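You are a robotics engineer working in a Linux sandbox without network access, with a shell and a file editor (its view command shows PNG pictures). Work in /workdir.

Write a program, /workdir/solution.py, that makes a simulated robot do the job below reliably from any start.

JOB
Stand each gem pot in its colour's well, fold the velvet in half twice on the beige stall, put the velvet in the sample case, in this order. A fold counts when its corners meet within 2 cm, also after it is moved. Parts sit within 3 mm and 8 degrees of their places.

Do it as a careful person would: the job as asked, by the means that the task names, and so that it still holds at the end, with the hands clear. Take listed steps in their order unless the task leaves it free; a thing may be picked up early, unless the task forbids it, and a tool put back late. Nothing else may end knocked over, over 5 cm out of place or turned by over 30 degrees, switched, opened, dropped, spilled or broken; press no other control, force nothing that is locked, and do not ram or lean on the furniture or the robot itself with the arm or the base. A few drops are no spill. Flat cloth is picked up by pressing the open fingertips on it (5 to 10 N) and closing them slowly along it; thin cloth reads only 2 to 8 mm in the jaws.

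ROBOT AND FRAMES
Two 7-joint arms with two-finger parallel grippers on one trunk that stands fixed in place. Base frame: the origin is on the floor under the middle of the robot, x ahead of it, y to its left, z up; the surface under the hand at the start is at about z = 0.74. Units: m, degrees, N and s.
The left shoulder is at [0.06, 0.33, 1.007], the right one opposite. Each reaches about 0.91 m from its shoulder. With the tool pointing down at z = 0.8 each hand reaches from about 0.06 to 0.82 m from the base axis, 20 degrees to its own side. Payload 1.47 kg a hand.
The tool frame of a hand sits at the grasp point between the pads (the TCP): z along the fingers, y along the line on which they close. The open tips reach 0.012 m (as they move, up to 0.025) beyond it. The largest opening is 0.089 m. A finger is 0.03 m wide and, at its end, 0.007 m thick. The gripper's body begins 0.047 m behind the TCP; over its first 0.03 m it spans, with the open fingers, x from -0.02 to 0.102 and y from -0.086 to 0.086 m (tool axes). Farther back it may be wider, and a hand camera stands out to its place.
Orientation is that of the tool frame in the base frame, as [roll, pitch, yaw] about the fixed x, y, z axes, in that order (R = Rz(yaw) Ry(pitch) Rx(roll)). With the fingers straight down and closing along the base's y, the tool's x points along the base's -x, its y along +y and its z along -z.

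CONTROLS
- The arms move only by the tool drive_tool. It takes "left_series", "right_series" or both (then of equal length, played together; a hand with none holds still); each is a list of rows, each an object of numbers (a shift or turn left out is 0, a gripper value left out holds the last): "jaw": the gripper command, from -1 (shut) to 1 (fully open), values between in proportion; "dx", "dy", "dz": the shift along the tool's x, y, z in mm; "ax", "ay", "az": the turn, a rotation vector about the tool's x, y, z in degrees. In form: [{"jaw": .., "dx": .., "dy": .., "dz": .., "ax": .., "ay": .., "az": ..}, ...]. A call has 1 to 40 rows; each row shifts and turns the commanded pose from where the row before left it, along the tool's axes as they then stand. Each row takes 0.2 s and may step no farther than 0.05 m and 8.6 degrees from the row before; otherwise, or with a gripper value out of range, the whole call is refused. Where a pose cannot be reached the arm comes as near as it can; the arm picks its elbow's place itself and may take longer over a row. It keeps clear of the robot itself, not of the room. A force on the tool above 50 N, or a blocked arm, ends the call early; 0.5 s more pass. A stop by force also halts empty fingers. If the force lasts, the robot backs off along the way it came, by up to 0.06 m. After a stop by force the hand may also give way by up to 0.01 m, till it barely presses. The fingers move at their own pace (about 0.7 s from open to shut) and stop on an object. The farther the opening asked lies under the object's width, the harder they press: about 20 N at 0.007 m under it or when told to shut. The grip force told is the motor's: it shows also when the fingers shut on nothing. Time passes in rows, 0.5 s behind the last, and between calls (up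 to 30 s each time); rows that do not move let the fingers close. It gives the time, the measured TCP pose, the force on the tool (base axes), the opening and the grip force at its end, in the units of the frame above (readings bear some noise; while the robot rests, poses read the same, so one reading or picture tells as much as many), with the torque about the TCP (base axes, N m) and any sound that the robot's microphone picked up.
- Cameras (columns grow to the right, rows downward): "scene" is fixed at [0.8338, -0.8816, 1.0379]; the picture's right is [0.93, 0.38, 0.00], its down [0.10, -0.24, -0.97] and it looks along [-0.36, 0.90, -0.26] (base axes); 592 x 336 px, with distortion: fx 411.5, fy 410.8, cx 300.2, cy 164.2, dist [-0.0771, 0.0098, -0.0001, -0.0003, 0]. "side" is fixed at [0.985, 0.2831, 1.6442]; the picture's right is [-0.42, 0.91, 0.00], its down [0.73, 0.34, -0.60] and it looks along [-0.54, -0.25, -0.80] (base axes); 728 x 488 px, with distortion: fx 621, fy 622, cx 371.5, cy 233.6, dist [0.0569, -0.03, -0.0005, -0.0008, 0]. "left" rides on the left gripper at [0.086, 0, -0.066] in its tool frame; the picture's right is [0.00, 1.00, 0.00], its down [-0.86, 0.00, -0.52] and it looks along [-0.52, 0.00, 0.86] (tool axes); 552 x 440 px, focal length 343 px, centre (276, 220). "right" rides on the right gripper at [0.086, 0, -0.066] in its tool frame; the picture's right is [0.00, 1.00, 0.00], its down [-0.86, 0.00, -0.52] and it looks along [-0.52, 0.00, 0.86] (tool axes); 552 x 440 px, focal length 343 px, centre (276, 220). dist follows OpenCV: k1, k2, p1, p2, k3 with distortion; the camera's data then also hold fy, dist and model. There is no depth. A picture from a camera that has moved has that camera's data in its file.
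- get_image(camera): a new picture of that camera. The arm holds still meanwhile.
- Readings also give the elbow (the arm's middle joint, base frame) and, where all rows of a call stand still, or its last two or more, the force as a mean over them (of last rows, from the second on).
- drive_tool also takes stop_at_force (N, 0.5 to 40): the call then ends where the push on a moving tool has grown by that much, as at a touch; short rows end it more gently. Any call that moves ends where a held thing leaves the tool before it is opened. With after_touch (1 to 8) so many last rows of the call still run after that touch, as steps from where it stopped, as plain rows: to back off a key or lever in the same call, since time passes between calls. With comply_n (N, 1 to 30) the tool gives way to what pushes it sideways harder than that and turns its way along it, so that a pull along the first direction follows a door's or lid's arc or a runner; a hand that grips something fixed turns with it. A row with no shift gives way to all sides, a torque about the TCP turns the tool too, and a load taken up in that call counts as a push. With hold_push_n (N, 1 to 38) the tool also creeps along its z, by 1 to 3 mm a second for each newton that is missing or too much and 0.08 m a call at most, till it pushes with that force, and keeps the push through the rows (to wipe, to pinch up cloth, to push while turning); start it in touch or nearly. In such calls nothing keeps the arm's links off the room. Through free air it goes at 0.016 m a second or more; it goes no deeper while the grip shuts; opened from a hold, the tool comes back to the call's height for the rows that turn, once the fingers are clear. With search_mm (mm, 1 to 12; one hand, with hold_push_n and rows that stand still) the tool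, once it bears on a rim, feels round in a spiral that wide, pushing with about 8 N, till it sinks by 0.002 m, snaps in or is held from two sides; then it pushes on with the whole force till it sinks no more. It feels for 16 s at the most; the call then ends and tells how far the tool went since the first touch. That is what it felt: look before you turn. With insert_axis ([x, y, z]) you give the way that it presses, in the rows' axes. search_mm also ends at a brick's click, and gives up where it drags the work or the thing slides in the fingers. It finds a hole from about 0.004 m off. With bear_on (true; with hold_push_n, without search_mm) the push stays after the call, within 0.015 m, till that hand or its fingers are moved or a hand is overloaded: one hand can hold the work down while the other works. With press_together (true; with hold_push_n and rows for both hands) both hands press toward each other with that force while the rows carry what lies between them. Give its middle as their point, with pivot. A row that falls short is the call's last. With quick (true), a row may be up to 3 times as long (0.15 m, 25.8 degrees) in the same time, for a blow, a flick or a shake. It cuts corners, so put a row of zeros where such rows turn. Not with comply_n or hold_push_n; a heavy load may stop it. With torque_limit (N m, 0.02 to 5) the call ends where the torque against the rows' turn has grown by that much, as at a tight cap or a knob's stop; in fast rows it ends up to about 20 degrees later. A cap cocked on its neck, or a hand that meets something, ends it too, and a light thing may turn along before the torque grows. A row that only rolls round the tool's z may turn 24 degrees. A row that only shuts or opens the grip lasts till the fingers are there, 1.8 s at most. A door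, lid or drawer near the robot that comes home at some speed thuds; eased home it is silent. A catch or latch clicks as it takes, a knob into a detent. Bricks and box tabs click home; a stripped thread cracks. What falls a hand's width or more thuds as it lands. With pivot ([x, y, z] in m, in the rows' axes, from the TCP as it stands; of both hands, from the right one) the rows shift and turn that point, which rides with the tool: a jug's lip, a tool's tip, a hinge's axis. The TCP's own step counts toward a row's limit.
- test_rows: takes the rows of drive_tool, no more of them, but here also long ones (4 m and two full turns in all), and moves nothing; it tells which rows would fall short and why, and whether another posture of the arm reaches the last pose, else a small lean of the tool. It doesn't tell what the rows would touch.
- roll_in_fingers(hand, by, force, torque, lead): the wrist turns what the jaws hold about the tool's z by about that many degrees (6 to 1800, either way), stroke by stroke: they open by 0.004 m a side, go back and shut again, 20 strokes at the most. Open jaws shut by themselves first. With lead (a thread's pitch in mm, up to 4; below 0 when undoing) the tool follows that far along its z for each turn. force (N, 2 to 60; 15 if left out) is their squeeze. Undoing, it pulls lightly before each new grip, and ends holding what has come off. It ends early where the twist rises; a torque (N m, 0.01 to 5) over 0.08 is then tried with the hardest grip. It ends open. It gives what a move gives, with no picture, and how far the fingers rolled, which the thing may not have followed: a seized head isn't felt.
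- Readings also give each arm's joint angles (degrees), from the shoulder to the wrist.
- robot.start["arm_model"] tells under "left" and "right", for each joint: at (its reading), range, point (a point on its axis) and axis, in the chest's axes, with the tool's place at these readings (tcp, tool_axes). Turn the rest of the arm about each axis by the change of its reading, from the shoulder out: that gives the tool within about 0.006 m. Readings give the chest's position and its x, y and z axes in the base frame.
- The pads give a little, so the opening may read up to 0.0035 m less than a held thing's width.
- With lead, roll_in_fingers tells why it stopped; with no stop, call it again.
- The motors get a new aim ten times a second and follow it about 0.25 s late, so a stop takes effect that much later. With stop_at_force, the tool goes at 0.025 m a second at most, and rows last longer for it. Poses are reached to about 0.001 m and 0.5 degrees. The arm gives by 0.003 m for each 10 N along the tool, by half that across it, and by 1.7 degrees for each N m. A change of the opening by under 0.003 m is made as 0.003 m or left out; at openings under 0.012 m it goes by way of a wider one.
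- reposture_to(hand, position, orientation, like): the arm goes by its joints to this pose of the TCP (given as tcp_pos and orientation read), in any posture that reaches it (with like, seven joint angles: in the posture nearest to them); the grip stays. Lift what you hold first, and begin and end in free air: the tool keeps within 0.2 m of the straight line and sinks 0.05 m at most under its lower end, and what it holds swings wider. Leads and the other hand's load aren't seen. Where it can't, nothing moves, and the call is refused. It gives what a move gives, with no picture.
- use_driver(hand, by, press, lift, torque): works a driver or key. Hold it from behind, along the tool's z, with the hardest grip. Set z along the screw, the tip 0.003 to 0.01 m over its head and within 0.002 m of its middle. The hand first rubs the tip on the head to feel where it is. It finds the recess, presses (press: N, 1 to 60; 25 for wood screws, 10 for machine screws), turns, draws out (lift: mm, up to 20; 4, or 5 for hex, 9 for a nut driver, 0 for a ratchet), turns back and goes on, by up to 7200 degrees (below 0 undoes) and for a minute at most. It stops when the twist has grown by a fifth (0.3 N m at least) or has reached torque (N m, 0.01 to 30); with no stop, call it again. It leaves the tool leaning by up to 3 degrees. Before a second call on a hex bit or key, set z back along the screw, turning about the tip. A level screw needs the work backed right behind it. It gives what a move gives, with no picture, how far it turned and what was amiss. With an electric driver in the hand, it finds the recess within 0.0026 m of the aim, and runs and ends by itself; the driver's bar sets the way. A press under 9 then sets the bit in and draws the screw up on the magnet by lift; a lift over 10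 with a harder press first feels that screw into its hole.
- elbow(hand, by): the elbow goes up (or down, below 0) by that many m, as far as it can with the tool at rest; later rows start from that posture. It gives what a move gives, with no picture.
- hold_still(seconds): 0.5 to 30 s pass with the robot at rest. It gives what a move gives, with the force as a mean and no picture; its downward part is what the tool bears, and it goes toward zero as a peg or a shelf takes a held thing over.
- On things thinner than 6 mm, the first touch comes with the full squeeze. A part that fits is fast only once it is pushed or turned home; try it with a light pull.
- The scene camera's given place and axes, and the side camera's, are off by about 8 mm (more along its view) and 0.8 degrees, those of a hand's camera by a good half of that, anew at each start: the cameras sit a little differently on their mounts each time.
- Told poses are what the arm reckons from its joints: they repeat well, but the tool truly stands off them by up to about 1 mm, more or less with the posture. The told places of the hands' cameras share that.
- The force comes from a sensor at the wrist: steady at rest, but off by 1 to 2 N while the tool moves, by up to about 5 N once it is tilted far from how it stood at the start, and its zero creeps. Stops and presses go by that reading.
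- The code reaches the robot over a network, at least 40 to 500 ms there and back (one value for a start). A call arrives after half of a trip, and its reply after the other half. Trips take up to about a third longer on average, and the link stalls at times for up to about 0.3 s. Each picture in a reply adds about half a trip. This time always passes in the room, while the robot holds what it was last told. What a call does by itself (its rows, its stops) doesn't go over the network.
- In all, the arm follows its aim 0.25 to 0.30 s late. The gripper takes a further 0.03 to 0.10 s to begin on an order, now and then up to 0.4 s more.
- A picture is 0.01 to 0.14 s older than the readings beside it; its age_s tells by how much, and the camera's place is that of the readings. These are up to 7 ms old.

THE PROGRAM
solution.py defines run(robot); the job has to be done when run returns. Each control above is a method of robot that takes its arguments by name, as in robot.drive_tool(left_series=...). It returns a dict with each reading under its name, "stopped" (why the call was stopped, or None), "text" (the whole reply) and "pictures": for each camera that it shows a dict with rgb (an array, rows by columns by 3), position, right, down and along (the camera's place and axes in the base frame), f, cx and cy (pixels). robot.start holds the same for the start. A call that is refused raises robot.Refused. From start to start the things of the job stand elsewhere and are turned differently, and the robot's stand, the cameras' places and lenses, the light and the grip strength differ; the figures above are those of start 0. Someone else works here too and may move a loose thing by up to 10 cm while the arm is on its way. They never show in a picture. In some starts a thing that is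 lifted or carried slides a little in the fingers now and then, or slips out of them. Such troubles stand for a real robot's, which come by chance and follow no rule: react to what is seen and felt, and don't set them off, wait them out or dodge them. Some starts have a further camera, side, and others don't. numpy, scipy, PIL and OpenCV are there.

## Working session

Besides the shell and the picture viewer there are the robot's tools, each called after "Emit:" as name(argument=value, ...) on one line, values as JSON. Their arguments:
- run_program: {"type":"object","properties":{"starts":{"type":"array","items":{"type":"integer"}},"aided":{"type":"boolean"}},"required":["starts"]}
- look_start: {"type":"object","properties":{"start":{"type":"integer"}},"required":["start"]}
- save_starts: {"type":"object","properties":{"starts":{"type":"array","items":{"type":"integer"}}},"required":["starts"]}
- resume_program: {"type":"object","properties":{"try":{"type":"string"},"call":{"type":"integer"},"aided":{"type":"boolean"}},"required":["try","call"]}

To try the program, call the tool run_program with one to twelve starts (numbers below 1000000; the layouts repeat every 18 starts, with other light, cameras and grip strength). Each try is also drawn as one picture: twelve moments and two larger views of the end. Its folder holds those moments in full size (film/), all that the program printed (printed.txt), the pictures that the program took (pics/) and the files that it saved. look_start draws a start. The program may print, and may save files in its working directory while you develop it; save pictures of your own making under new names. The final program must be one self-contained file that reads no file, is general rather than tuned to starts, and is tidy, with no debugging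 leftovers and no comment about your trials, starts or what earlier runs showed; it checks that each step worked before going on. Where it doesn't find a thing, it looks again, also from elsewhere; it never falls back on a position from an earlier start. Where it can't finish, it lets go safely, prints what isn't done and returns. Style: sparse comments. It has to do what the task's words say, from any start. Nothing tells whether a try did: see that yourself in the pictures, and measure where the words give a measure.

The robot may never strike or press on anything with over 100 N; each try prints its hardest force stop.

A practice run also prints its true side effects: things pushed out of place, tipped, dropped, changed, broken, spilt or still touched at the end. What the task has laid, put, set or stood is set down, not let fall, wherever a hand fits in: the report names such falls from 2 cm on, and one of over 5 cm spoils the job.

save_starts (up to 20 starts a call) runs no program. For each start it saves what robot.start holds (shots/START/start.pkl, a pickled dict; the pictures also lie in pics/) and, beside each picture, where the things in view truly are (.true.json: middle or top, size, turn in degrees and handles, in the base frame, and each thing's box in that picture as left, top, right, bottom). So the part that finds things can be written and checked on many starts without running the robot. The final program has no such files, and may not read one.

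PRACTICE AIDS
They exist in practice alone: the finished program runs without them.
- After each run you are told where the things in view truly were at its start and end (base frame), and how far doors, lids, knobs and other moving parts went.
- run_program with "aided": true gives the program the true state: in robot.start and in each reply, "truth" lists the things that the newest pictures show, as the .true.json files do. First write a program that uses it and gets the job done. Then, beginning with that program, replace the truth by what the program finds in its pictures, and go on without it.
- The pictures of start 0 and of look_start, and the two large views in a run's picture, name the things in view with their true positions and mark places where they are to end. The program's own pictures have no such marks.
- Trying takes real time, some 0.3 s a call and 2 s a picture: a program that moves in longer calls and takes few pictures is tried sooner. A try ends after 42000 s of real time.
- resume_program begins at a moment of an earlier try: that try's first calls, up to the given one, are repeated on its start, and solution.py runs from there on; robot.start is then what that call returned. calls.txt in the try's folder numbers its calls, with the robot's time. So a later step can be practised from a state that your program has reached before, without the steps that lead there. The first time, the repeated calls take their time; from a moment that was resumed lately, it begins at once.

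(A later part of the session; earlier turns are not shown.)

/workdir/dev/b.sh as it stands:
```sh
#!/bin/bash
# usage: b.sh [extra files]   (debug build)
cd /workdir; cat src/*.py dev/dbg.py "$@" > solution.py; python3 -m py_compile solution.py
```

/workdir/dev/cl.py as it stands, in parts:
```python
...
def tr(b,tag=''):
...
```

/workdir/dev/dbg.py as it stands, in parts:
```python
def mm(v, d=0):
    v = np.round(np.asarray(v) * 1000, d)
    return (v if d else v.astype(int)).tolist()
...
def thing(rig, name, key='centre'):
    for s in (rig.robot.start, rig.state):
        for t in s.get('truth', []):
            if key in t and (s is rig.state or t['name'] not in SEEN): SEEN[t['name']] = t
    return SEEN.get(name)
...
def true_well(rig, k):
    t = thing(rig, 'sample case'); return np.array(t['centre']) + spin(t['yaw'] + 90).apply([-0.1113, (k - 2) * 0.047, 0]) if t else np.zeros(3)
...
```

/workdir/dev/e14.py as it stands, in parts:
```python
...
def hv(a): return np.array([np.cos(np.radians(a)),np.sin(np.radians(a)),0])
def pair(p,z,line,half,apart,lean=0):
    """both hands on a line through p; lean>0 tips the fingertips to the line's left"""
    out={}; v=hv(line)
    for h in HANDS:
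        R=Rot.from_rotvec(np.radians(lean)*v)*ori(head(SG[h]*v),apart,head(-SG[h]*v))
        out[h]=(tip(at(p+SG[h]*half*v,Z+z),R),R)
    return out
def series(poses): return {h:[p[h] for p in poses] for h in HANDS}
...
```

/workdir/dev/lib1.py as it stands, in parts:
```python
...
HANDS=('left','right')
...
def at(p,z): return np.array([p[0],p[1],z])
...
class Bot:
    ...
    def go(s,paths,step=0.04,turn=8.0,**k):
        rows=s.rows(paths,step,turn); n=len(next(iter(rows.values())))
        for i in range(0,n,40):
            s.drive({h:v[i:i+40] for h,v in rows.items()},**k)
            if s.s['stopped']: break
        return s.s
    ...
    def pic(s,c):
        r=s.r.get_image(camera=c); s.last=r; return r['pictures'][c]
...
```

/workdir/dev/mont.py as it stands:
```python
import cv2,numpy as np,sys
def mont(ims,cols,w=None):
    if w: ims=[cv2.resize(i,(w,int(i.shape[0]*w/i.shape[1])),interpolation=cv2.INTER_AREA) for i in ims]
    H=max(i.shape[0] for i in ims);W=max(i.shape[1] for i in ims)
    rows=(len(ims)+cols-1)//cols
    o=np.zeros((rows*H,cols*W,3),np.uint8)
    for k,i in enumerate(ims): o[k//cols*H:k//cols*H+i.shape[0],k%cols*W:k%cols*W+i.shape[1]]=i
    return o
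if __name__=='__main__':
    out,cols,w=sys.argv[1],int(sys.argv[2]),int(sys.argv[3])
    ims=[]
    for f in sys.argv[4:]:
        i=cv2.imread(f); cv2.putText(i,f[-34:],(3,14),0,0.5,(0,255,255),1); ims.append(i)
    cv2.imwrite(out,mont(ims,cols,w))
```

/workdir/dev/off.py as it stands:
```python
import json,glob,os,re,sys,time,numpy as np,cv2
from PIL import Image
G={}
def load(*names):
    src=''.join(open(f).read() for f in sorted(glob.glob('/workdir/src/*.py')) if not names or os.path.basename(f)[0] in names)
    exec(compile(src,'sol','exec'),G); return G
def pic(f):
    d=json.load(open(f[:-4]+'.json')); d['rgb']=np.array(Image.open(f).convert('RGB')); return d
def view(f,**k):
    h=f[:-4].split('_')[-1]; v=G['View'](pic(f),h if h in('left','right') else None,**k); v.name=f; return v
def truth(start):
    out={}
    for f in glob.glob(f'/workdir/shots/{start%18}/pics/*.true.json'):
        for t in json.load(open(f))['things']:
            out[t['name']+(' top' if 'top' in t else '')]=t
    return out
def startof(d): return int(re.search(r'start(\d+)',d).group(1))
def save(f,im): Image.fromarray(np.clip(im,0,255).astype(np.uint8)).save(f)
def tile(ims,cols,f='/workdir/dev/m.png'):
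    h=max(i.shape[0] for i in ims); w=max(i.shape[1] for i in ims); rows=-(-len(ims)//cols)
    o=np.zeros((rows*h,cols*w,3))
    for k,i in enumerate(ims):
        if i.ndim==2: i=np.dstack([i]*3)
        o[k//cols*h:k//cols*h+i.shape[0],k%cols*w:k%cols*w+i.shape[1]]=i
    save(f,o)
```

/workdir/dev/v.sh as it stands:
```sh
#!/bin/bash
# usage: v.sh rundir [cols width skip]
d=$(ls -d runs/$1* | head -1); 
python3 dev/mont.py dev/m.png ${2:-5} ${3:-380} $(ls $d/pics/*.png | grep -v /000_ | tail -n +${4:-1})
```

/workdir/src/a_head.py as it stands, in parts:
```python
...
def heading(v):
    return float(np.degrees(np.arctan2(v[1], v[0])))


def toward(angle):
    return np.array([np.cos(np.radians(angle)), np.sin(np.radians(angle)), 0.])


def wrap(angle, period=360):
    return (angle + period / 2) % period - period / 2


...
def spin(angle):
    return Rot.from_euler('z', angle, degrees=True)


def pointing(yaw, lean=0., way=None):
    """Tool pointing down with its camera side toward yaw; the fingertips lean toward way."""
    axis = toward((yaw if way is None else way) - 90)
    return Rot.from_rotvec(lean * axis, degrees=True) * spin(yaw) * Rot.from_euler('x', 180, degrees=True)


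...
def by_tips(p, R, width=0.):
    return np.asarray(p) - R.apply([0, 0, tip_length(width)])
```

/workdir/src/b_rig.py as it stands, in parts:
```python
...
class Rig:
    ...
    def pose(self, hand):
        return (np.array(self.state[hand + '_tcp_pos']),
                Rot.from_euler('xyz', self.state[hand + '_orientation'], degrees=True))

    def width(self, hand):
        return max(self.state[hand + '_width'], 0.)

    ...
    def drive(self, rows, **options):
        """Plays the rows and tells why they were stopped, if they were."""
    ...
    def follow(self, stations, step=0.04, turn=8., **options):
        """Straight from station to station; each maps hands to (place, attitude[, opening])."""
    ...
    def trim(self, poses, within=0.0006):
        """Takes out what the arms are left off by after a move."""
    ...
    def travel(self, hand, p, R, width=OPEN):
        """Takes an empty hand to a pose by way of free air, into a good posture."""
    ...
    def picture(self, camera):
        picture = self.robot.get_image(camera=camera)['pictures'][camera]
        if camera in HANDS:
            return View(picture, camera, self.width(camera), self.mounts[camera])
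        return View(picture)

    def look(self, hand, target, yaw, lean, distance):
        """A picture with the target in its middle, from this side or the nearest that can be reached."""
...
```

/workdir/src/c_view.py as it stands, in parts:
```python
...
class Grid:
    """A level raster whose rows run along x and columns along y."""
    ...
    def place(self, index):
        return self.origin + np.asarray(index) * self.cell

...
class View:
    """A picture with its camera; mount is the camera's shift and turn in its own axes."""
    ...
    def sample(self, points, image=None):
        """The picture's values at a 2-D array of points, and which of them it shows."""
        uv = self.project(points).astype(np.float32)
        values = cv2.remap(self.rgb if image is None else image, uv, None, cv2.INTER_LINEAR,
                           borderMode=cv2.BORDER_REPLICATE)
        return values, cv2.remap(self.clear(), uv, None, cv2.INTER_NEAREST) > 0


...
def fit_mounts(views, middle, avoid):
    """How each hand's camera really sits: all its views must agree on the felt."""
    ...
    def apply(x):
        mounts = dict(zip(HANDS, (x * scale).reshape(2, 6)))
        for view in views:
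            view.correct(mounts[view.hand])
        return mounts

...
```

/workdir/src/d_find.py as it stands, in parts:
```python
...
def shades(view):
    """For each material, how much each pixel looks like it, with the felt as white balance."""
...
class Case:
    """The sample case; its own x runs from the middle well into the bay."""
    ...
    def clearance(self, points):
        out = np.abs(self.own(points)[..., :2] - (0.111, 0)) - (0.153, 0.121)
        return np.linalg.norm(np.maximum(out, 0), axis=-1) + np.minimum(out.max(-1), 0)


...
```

View /workdir/dev/m.png

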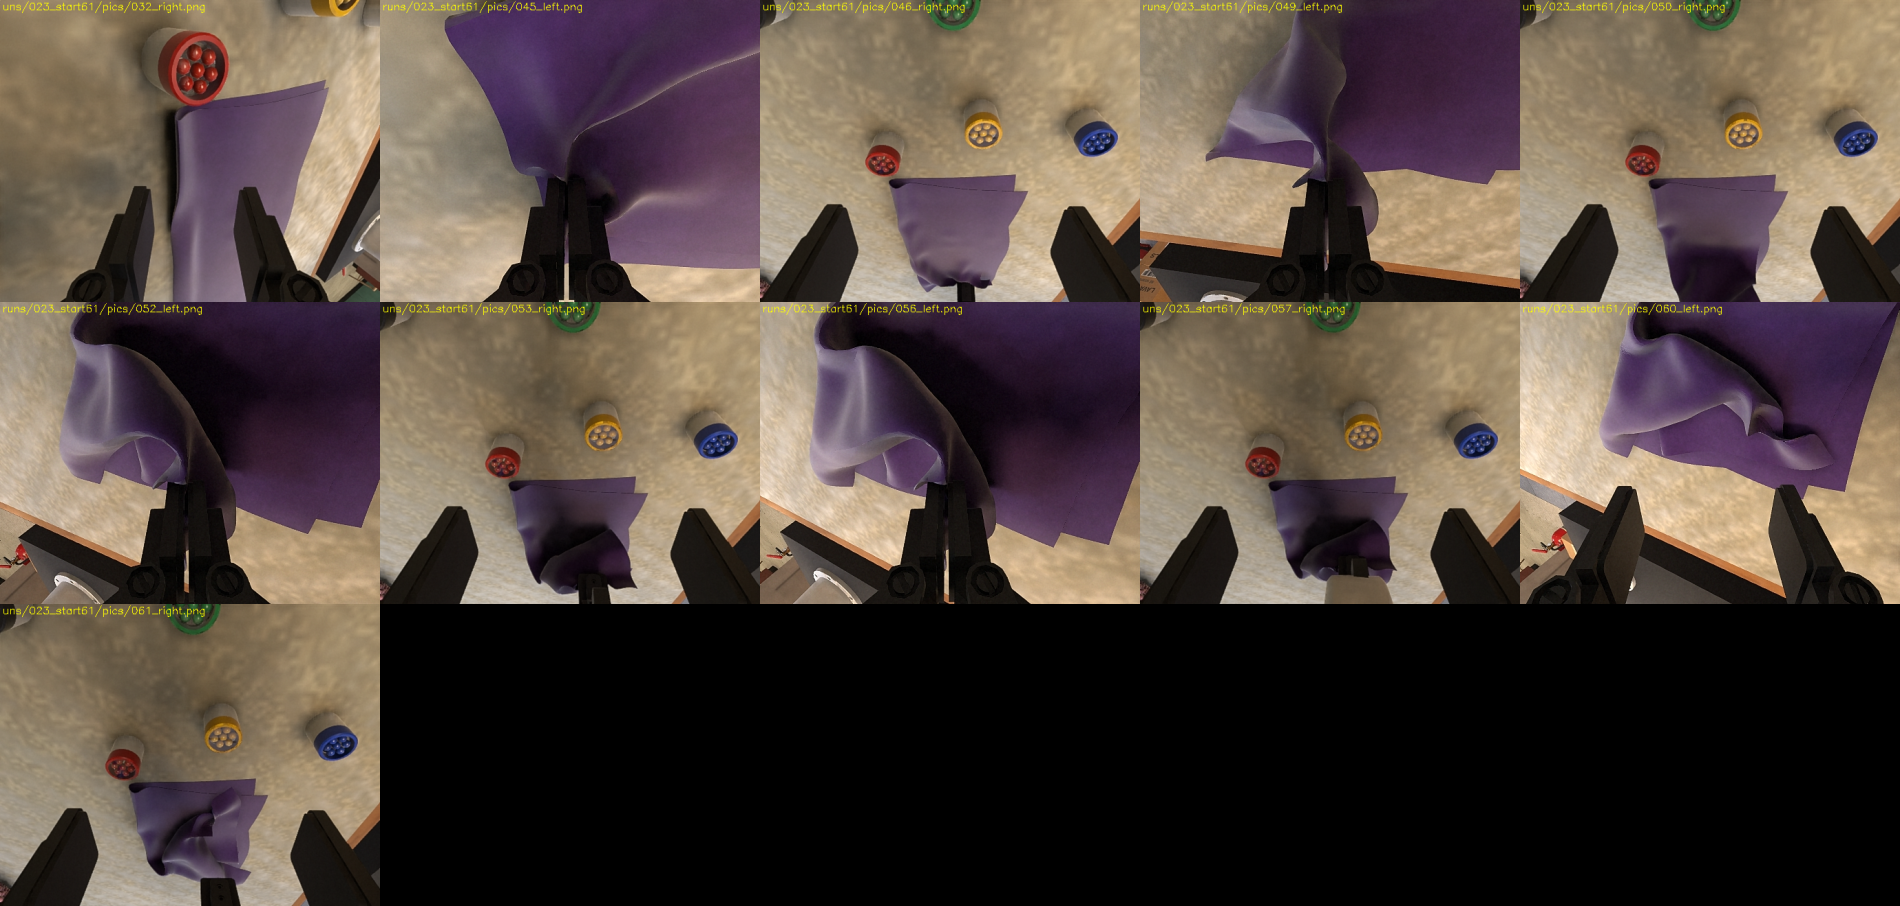

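```bash
cd /workdir && cat >> src/d_find.py <<'EOF'

class Outline:
    """The velvet as seen from above; its corners go round anticlockwise."""

    def __init__(self, mask, seen, grid):
        contour = max(cv2.findContours(mask.astype(np.uint8), cv2.RETR_EXTERNAL, cv2.CHAIN_APPROX_NONE)[0], key=cv2.contourArea)
        index = contour[:, 0, ::-1]
        self.edge = np.c_[grid.place(index), np.zeros(len(index))]
        self.area = cv2.contourArea(contour) * grid.cell ** 2
        self.whole = np.mean(ndimage.minimum_filter(seen, 7, mode='constant')[tuple(index.T)]) > 0.97
        box = cv2.boxPoints(cv2.minAreaRect(index.astype(np.float32)))
        yaw = wrap(heading(box[1] - box[0]), 90)
        self.corners = np.array([self.edge[np.argmax(self.edge @ toward(yaw + a))] for a in (135, 225, 315, 45)])
        self.middle = self.corners.mean(0)
        sides = np.roll(self.corners, -1, 0) - self.corners
        self.sides = np.linalg.norm(sides, axis=1)
        self.yaw = heading(sum(spin(90 - 90 * k).apply(side) for k, side in enumerate(sides)))

    def side(self, way):
        """The two corners of the side that faces this way."""
        k = int(round((way - self.yaw) / 90 + 2)) % 4
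        return self.corners[k], self.corners[(k + 1) % 4]

    def border(self, p, way):
        """Where a line through p, going this way, leaves the velvet."""
        along, across = ((self.edge - at(p)) @ toward(a) for a in (way, way + 90))
        near = np.abs(across) <= max(0.008, np.abs(across).min())
        outer = near & (along > along[near].max() - 0.015)
        return at(p) + np.median(along[outer]) * toward(way)


def find_velvet(views, grid, z=TABLE + 0.0015):
    points = grid.points(z)
    total, weight = np.zeros(grid.shape), np.zeros(grid.shape)
    for view in views:
        like, seen = view.sample(points, shades(view)['velvet'])
        trust = seen * (0.3 / np.linalg.norm(points - view.eye, axis=-1)) ** 8
        total += trust * like
        weight += trust
    mask = ndimage.binary_opening(total > 0.5 * weight)
    if not mask.any():
        return None
    outline = Outline(mask, weight > 0, grid)
    return outline if outline.area > 0.006 else None

EOF
cd dev && cat > t_vel.py <<'EOF'
from off import *
globals().update(load('a','c','d'))
import pickle
M=pickle.load(open('mounts.pkl','rb'))
for s in range(18):
    T=truth(s); o=find_velvet([view(f'/workdir/shots/{s}/pics/000_{k}.png') for k in ['scene','left','right']],Grid((0.55,0.1),(0.4,0.65),0.004))
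    o2=find_velvet([view(f'/workdir/shots/{s}/pics/000_{k}.png') for k in ['scene']],Grid((0.55,0.1),(0.4,0.65),0.004))
    print(s,*[x and (np.round((x.middle-np.mean(T['velvet']['own_corners'],0))[:2]*1000).tolist(),round(x.area,3)) for x in (o,o2)],end='; ')
print()
for d in sorted(glob.glob('/workdir/runs/020_*')):
    s=startof(d); T=truth(s); C=np.array(T['velvet']['own_corners'])
    V=[view(f,mount=M[s]['left']) for f in sorted(glob.glob(d+'/pics/*left.png'))]
    o=find_velvet(V[1:4],Grid(C.mean(0),0.28,0.001)); print(s,o.whole,round(o.area,4),np.round((o.corners-C)[:,:2]*1000).tolist(),round(o.yaw,1))
    for k in range(4 if s in(3,5,10) else 0):
        a,b=o.corners[k],o.corners[(k+1)%4]; way=heading(b-a)-90
        print('   ',k,[round(float((o.border(a+t*(b-a),way)-a)@toward(way)*1000),1) for t in np.linspace(0,1,11)[1:-1]])
EOF
python3 t_vel.py
```

```text
0 ([-7.0, 2.0], 0.087) None; 1 ([-4.0, -10.0], 0.097) ([1.0, -12.0], 0.094); 2 ([-10.0, -13.0], 0.094) ([-7.0, -74.0], 0.036); 3 ([6.0, -22.0], 0.09) ([-15.0, -2.0], 0.082); 4 ([4.0, -2.0], 0.093) None; 5 ([53.0, -12.0], 0.068) None; 6 ([56.0, -10.0], 0.06) None; 7 ([3.0, -9.0], 0.1) None; 8 ([1.0, -4.0], 0.102) None; 9 ([13.0, -3.0], 0.094) ([2.0, 46.0], 0.06); 10 ([0.0, -3.0], 0.098) ([8.0, -26.0], 0.093); 11 ([4.0, 0.0], 0.102) ([13.0, 15.0], 0.095); 12 ([20.0, -12.0], 0.079) None; 13 ([1.0, 1.0], 0.098) ([-16.0, -12.0], 0.092); 14 ([38.0, -24.0], 0.09) None; 15 ([-4.0, -4.0], 0.102) ([-8.0, -15.0], 0.099); 16 ([-2.0, -7.0], 0.098) ([1.0, 10.0], 0.088); 17 ([-3.0, -19.0], 0.09) ([3.0, -28.0], 0.083); 
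10 True 0.101 [[1.0, -2.0], [2.0, 1.0], [-0.0, 2.0], [-2.0, -1.0]] 5.1
    0 [-2.6, -7.8, -11.0, -9.8, -7.8, -7.5, -7.7, -5.2, -0.3]
    1 [-1.1, -1.7, 0.5, 4.0, 6.4, 6.0, 3.5, 1.3, 1.2]
    2 [-0.2, -0.7, 0.6, 4.9, 8.9, 8.3, 4.6, 2.9, 2.6]
    3 [-3.4, -7.3, -8.4, -7.0, -4.9, -4.6, -5.2, -4.0, -1.5]
15 False 0.1003 [[2.0, -19.0], [2.0, 2.0], [-2.0, -0.0], [-1.0, -3.0]] -4.2
19 False 0.099 [[0.0, -29.0], [3.0, 2.0], [-3.0, 2.0], [-2.0, -3.0]] -8.1
3 True 0.1011 [[1.0, 2.0], [1.0, 4.0], [-3.0, 3.0], [-2.0, 1.0]] 19.1
    0 [-1.4, -6.3, -9.7, -9.2, -7.2, -7.0, -7.3, -4.8, -0.5]
    1 [-0.2, -4.7, 0.9, 4.5, 6.8, 6.3, 3.5, 1.4, 0.9]
    2 [1.2, 0.6, 2.1, 6.1, 9.6, 8.3, 4.6, 2.4, 2.1]
    3 [-3.5, -7.6, -8.9, -7.6, -5.7, -5.4, -6.3, -5.7, -2.7]
34 True 0.1003 [[2.0, -2.0], [2.0, 1.0], [-2.0, 2.0], [-2.0, -2.0]] 9.3
5 True 0.101 [[3.0, -3.0], [2.0, 1.0], [-0.0, 1.0], [-0.0, -3.0]] -0.2
    0 [-0.8, -6.6, -10.4, -10.2, -8.0, -7.8, -7.6, -5.4, -1.2]
    1 [0.5, -0.8, 0.8, 4.4, 7.0, 6.6, 3.2, 0.8, 0.5]
    2 [1.2, 0.4, 1.6, 5.8, 9.0, 7.7, 4.4, 1.6, 1.8]
    3 [-2.4, -5.8, -7.2, -5.6, -4.0, -3.5, -4.8, -3.3, -0.7]
```

```bash
cd /workdir && sed -n 26,36p runs/019_start7/calls.txt; cat > dev/e17.py <<'EOF'
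def rel(b,tag,d,line):
    c=tr(b,None); m=c.mean(0)
    sp=max(np.linalg.norm(c[i]-c[j]) for i,j in itertools.combinations(range(4),2))
    f=lambda x:np.round(x*1000).astype(int).tolist()
    print(tag,'s',f((c-m)@-d),'t',f((c-m)@hv(line)),'z',f(c[:,2]-Z),'spread',f(sp))
def run(robot):
    b=Bot(robot); b.s=robot.hold_still(seconds=0.5)
    half=0.058; apart=4; H=0.137; c=np.array([0.52,0.15,0]); line=90
    for way,drag,lean,side,dh in ((-1,.05,30,0,0),(1,.05,30,0,0),(1,.05,50,0,0),(-1,.05,0,0,0),(1,.05,30,.05,0),(1,.05,30,-.05,0),(-1,.05,30,.05,0),(-1,.05,30,-.05,0),(1,.05,30,0,.002),(1,.05,30,0,-.004)):
        d=way*hv(line-90); v=hv(line); end=c+0.081*d; s0=end-(H+0.04+drag)*d-side*v
        now=np.mean([b.cmd[h][0] for h in HANDS],0); hf=half+dh
        b.go(series([pair((now+s0)/2,H+0.025,line,hf,apart)]+[pair(s0,H+0.025,line,hf,apart)]*3),step=0.02,turn=5); rel(b,'  hang',np.array([0,0,1.]),line)
        b.go(series([pair(s0+k*d,z,line,hf,apart) for k,z in ((0.02,H-0.005),(0.05,H-0.015))]+[pair(end-0.025*d,0.012,line,hf,apart,way*lean)]),step=0.012)
        rel(b,str((way,drag,lean,side,dh)),d,line); b.pic('right')
EOF
python3 - <<'EOF'
s=open('/workdir/dev/e14.py').read().split('def run')[0]
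open('/workdir/solution.py','w').write(open('/workdir/dev/lib1.py').read()+open('/workdir/dev/cl.py').read()+s+open('/workdir/dev/e17.py').read())
EOF
```

```text
26 51.2 s drive_tool
27 53.0 s drive_tool
28 61.5 s drive_tool
29 63.0 s drive_tool
30 63.1 s get_image
31 63.4 s get_image
32 66.0 s drive_tool
33 70.3 s drive_tool
34 73.7 s drive_tool
35 73.8 s get_image
36 74.1 s get_image
```

Emit:
resume_program(try="019_start7", call=33, aided=true)

```text
start 7: the program ran to its end; ended at 169 s after 31 calls; force stops 0; side effects: viewing cloth is still touched; picture: runs/024_start7/film.png
truly, at the start (base frame, m): red gem pot middle [0.553, -0.074, 0.757], turned -138.0 degrees; yellow gem pot middle [0.466, -0.109, 0.757], turned 13.0 degrees; green gem pot middle [0.491, -0.2, 0.757], turned -8.0 degrees; blue gem pot middle [0.371, -0.101, 0.757], turned 75.0 degrees; black gem pot middle [0.612, -0.198, 0.757], turned -77.0 degrees; velvet middle [0.481, 0.211, 0.74], its own corners [[0.383, 0.426, 0.741], [0.272, 0.122, 0.741], [0.573, 0.006, 0.741], [0.684, 0.309, 0.741]], 100% lying open; beige stall top [0.585, -0.04, 0.74], turned -90.0 degrees; sample case top [0.48, -0.355, 0.746], turned -90.0 degrees; sample case middle [0.448, -0.355, 0.755], turned -90.0 degrees
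truly, at the end (base frame, m): red gem pot middle [0.553, -0.074, 0.757], turned -138.0 degrees; yellow gem pot middle [0.466, -0.109, 0.757], turned 13.0 degrees; green gem pot middle [0.491, -0.2, 0.757], turned -8.0 degrees; blue gem pot middle [0.371, -0.101, 0.757], turned 75.0 degrees; black gem pot middle [0.612, -0.198, 0.757], turned -77.0 degrees; velvet middle [0.554, 0.156, 0.758], its own corners [[0.555, 0.229, 0.741], [0.491, 0.242, 0.744], [0.489, 0.232, 0.745], [0.553, 0.194, 0.741]], 23% lying open; beige stall top [0.585, -0.04, 0.74], turned -90.0 degrees; sample case top [0.48, -0.355, 0.746], turned -90.0 degrees; bracelet roll middle [0.87, 0.35, 0.776], turned -89.0 degrees; bracelet roll middle [0.87, -0.04, 0.776], turned -91.0 degrees
  hang s [0, -3, 4, 1] t [8, -4, -13, 8] z [18, 21, 14, 17] spread 21
(-1, 0.05, 30, 0, 0) s [2, -7, 4, 2] t [11, -3, -13, 7] z [2, 1, 2, 1] spread 24
  hang s [-1, -4, 4, 1] t [10, -6, -11, 6] z [18, 21, 13, 16] spread 22
(1, 0.05, 30, 0, 0) s [-7, -1, 7, 1] t [7, 2, -8, -2] z [1, 1, 1, 1] spread 21
  hang s [-1, -5, 5, 2] t [7, -1, -11, 4] z [17, 21, 11, 14] spread 19
(1, 0.05, 50, 0, 0) s [-5, -4, 7, 2] t [4, 6, -6, -4] z [1, 1, 1, 1] spread 16
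  hang s [-3, -3, 4, 1] t [7, -1, -7, 0] z [63, 63, 56, 59] spread 20
(-1, 0.05, 0, 0, 0) s [15, -18, -1, 3] t [7, 1, -9, 2] z [1, 1, 1, 1] spread 34
  hang s [0, 0, 0, 0] t [5, 5, -3, -6] z [1, 1, 1, 1] spread 24
(1, 0.05, 30, 0.05, 0) s [-8, -3, 9, 1] t [3, 13, 2, -16] z [1, 1, 1, 1] spread 29
  hang s [0, 1, 1, 0] t [8, 7, -9, -7] z [2, 1, 1, 2] spread 36
(1, 0.05, 30, -0.05, 0) s [-8, 12, -7, 3] t [10, 7, -6, -11] z [1, 1, 1, 2] spread 24
  hang s [-3, -3, 4, 3] t [9, 2, -6, -5] z [64, 64, 57, 58] spread 18
(-1, 0.05, 30, 0.05, 0) s [12, -18, 1, 5] t [26, -2, -15, -8] z [3, 1, 1, 1] spread 42
  hang s [-4, -5, 5, 3] t [12, 3, -6, -9] z [64, 65, 55, 57] spread 24
(-1, 0.05, 30, -0.05, 0) s [5, -22, 6, 10] t [10, 9, -7, -10] z [2, 2, 1, 1] spread 37
  hang s [0, 0, 1, 1] t [9, 11, -7, -12] z [2, 2, 1, 1] spread 38
(1, 0.05, 30, 0, 0.002) s [-16, 3, 14, -1] t [5, 14, 0, -18] z [1, 1, 1, 1] spread 32
  hang s [0, 0, 0, 0] t [16, 3, -8, -11] z [1, 1, 1, 1] spread 38
(1, 0.05, 30, 0, -0.004) s [-33, 31, 33, -32] t [5, 18, 8, -30] z [1, 4, 5, 1] spread 79
```

```bash
cd /workdir && dev/v.sh 024 5 380
```

```text
(no output)
```

View /workdir/dev/m.png

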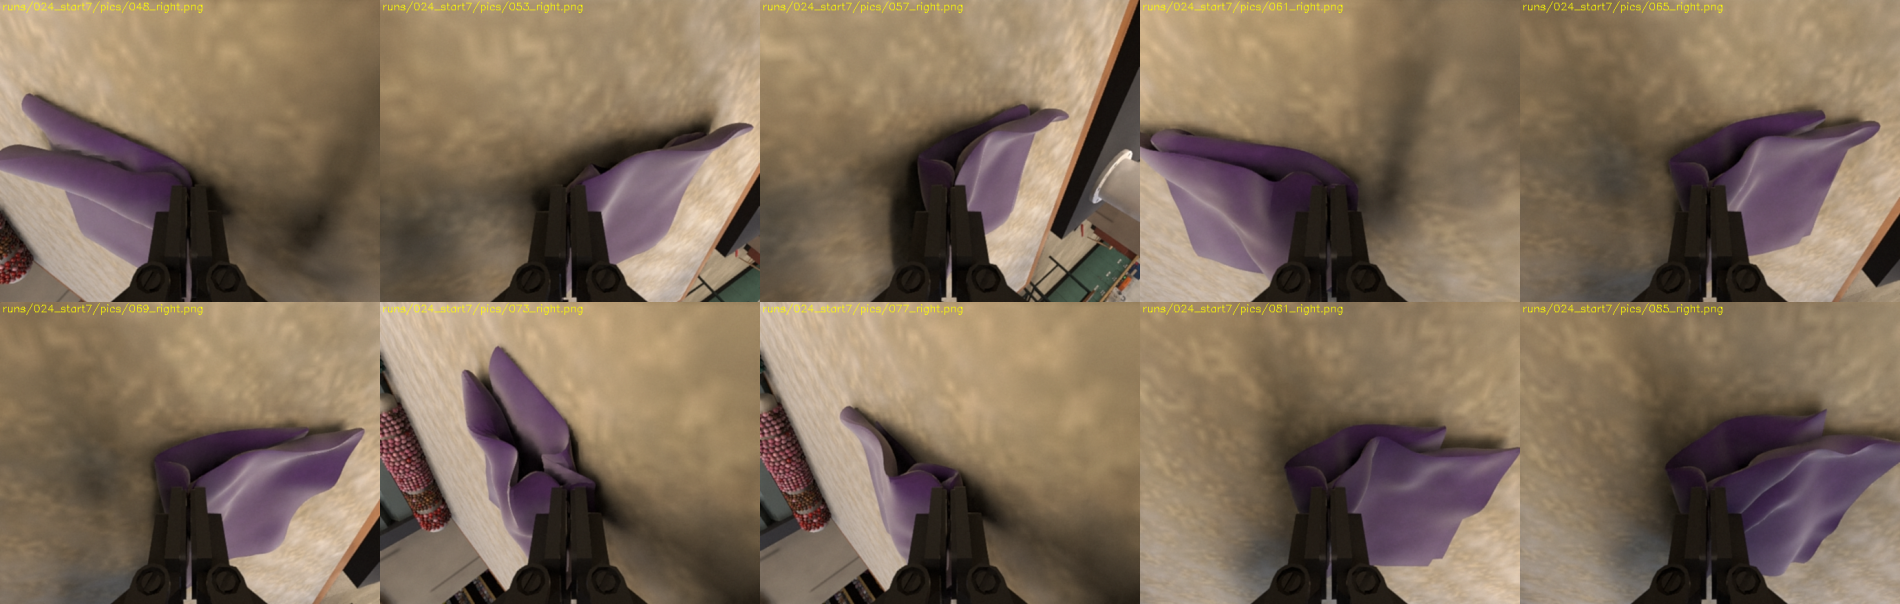

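```bash
cd /workdir && cat > src/f_velvet.py <<'EOF'

# ---------------------------------------------------------------- the velvet

def pair(middle, height, line, half, apart=0., lean=0., width=0.):
    """Both hands on a line, the left one ahead, closing across it; lean tips the fingers to its left."""
    poses = {}
    for hand, side in SIDE.items():
        out = side * toward(line)
        R = Rot.from_rotvec(lean * toward(line), degrees=True) * pointing(heading(out), -apart)
        poses[hand] = by_tips(at(middle, TABLE + height) + half * out, R, width), R
    return poses


def opened(poses, width):
    return {hand: (p, R, width) for hand, (p, R) in poses.items()}


class Velvet:
    def __init__(self, stall):
        self.stall, self.rig = stall, stall.rig

    def measure(self, middle, line, half):
        rig = self.rig
        poses = opened(pair(middle, 0.12, line, half), OPEN)
        rig.follow([poses, poses])
        self.views = [rig.picture(hand) for hand in HANDS]
        return find_velvet(self.views, Grid(middle, 0.3, 0.001))

    def press(self, poses, width, force):
        """Sets the open fingertips down and shares the load evenly between the two of each hand."""
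        rig = self.rig
        above = {h: (p + 0.016 * UP, R) for h, (p, R) in poses.items()}
        rig.follow([{h: (p + 0.03 * UP, R, width) for h, (p, R) in above.items()}, above, above], step=0.03)
        rig.trim(above, 0.001)
        idle = {h: np.array(rig.state[h + '_moment']) for h in poses}
        rig.follow([{h: (p + 0.003 * UP, R) for h, (p, R) in poses.items()}], step=0.006)
        rolls = dict.fromkeys(poses, 0.)
        for _ in range(4):
            rig.drive({h: [rig.row(turn=(rolls[h] / 2, 0, 0))] * 2 + [rig.row()] * 4 for h in poses}, hold_push_n=force)
            for h, (_, R) in poses.items():
                uneven = (rig.state[h + '_moment'] - idle[h]) @ R.apply([1, 0, 0]) / (force * (width / 2 + 0.003))
                rolls[h] = 0.8 * np.clip(uneven, -1, 1) * (abs(uneven) > 0.45)
            if not any(rolls.values()):
                break

    def pinch(self, poses, width):
        rig = self.rig
        self.press(poses, width, 8)
        rig.drive({h: [rig.row(width=w) for w in [*np.linspace(width, 0, 8), 0, 0]] for h in poses}, hold_push_n=8)
        rig.drive({h: [rig.row((0, 0, -0.004))] * 2 + [rig.row()] * 2 for h in poses})
        rig.aim.update({h: rig.pose(h) for h in poses})
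        print('  widths', [mm(rig.width(h), 1) for h in poses], end='')  #D

    def lay(self, start, line, end, end_line, half, apart, way, lean, drag=0.04, length=0.162):
        """Lifts the pinched crease till the velvet hangs, then draws it out flat with its middle at end."""
        rig, d = self.rig, way * toward(end_line - 90)
        hanging = length - 0.02
        crease = end + (length / 2 - 0.02) * d
        first = crease - (hanging + drag) * d
        steps = [pair(start + t * (first - start), length + 0.005, line + t * (end_line - line), half, apart, t * way * lean / 2)
                 for t in (*np.linspace(0, 1, 6), 1, 1)]
        rig.follow(steps, step=0.02, turn=5)
        rel(rig, 'hang', UP, end_line)  #D
        rig.follow([pair(first + 0.02 * d, hanging - 0.008, end_line, half, apart, way * lean / 2),
                    pair(first + 0.05 * d, hanging - 0.02, end_line, half, apart, way * lean / 2),
                    pair(crease, 0.012, end_line, half, apart, way * lean)], step=0.013)
        rel(rig, 'laid', d, end_line)  #D
        rise = np.sin(np.radians(lean)) / 2
        rig.follow([opened(pair(crease, 0.012 + rise * w, end_line, half, apart, way * lean), w) for w in (0.013, 0.013, 0.025, 0.04)]
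                   + [pair(crease + 0.04 * d, 0.06, end_line, half, apart, way * lean)], step=0.015)
        rel(rig, 'free', d, end_line)  #D

EOF
cat >> dev/dbg.py <<'EOF'
def rel(rig, tag, d, line):
    c = tr(rig, None)
    if c is None: return
    sp = max(np.linalg.norm(c[i] - c[j]) for i, j in itertools.combinations(range(4), 2)); f = lambda x: str(mm(x)).replace(' ', '')
    if sp < 0.2: c = c - c.mean(0); print(' |', tag, 's' + f(c @ -d), 't' + f(c @ toward(line)), 'SP', mm(sp), end='')
    else: e = c[[3, 2]] - c[:2]; print(' |', tag, 'o' + f(e @ -d), 'l' + f(e @ toward(line)), end='')
    if tag == 'free': print(' top', mm(thing(rig, 'velvet')['top_z'] - .74))
class Quick:
    """calibrates on the spot, for cloth-only tests"""
    def __init__(s, rig):
        s.rig = rig; c = tr(rig, None).mean(0); views = [View(rig.robot.start['pictures'][h], h) for h in HANDS]
        for hand, t in (('left', c + [0, .25, 0]), ('right', c + [0, -.3, 0])):
            for a in ((0, 0, 0.21), (90 * SIDE[hand], 15, 0.36)): views += rig.look(hand, t, *a)
        k = Case(true_well(rig, 2), 0)
        rig.mounts, sup = fit_mounts(views, c, lambda p: k.clearance(p) < 0.03)
        open('mounts.txt', 'w').write(repr({h: m.tolist() for h, m in rig.mounts.items()}))
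def variant(robot, **options):
    rng = np.random.default_rng(int(robot.start['pictures']['scene']['rgb'].sum()))
    v = {k: o[rng.integers(len(o))] for k, o in options.items()}; print(v); return v
EOF
cat > dev/r1.py <<'EOF'
def run(robot):
    rig = Rig(robot); V = Velvet(Quick(rig))
    k = variant(robot, way=[1, -1], lean=[30, 45], n2=[0.022, 0.03], w2=[0.04, 0.05])
    A, B, C, D = tr(rig, None); mid = at((A + C) / 2); line = heading(A - B)
    for h, (p, R) in pair(mid, 0.12, line, 0.13).items(): rig.travel(h, p, R)
    o = V.measure(mid, line, 0.13)
    l, r = (o.border(np.mean(o.side(a), 0), a) for a in (line, line + 180)); line = heading(l - r); half = gap(l, r) / 2 - 0.016
    V.pinch(pair((l + r) / 2, 0, line, half, width=0.04), 0.04)
    c = np.array([0.50 if k['way'] > 0 else 0.56, 0.17, 0]); end = 70 if k['way'] > 0 else 55
    if k['way'] > 0: k['lean'] = 30
    V.lay((l + r) / 2, line, c, end, half, 0, k['way'], k['lean'])
    d = k['way'] * toward(end - 90)
    o = V.measure(c, end, 0.13)
    P = {h: (by_tips(at(o.border(o.middle + s * 0.115 * toward(end), heading(d)) - 0.006 * d, TABLE), pointing(end + 90 - 90 * s), 0.0), pointing(end + 90 - 90 * s)) for h, s in SIDE.items()}
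    rig.follow([{h: (p + z * UP, R, 0.013) for h, (p, R) in P.items()} for z in (0.04, 0.025)])
    rig.follow([{h: (p + 0.001 * UP, R) for h, (p, R) in P.items()}], step=0.005); rel(rig, 'ironing', d, end); rig.picture('left')
    o = V.measure(c, end, 0.13); rel(rig, 'free', d, end)
    line = end + 90
    rig.follow([pair(c, 0.12, a, 0.09) for a in np.linspace(end, line - 15, 5)])
    o = V.measure(c, line, 0.09)
    a, b = o.side(heading(-d)); line = heading(b - a) - 90 * k['way']; line = end + 90 + wrap(line - end - 90)
    l, r = (o.border((a + b) / 2 + 0.08 * d, x) for x in (line, line + 180))
    nl, nr = (0.02, k['n2'])[::k['way']]
    l, r = l - nl * toward(line), r + nr * toward(line); half = gap(l, r) / 2
    print('  whole', o.whole, mm(o.sides), 'mid err', mm(((a + b) / 2 - tr(rig, None).mean(0))[:2]), 'half', mm(half))
    V.pinch(pair((l + r) / 2, 0, line, half, 5, width=k['w2']), k['w2']); rig.picture('left'); rig.picture('right')
    V.lay((l + r) / 2, line, np.array([0.47, 0.12, 0]), 90, half, 5, 1, 40)
    V.measure([0.47, 0.12], 90, 0.08)
EOF
dev/b.sh dev/r1.py
```

```text
(no output)
```

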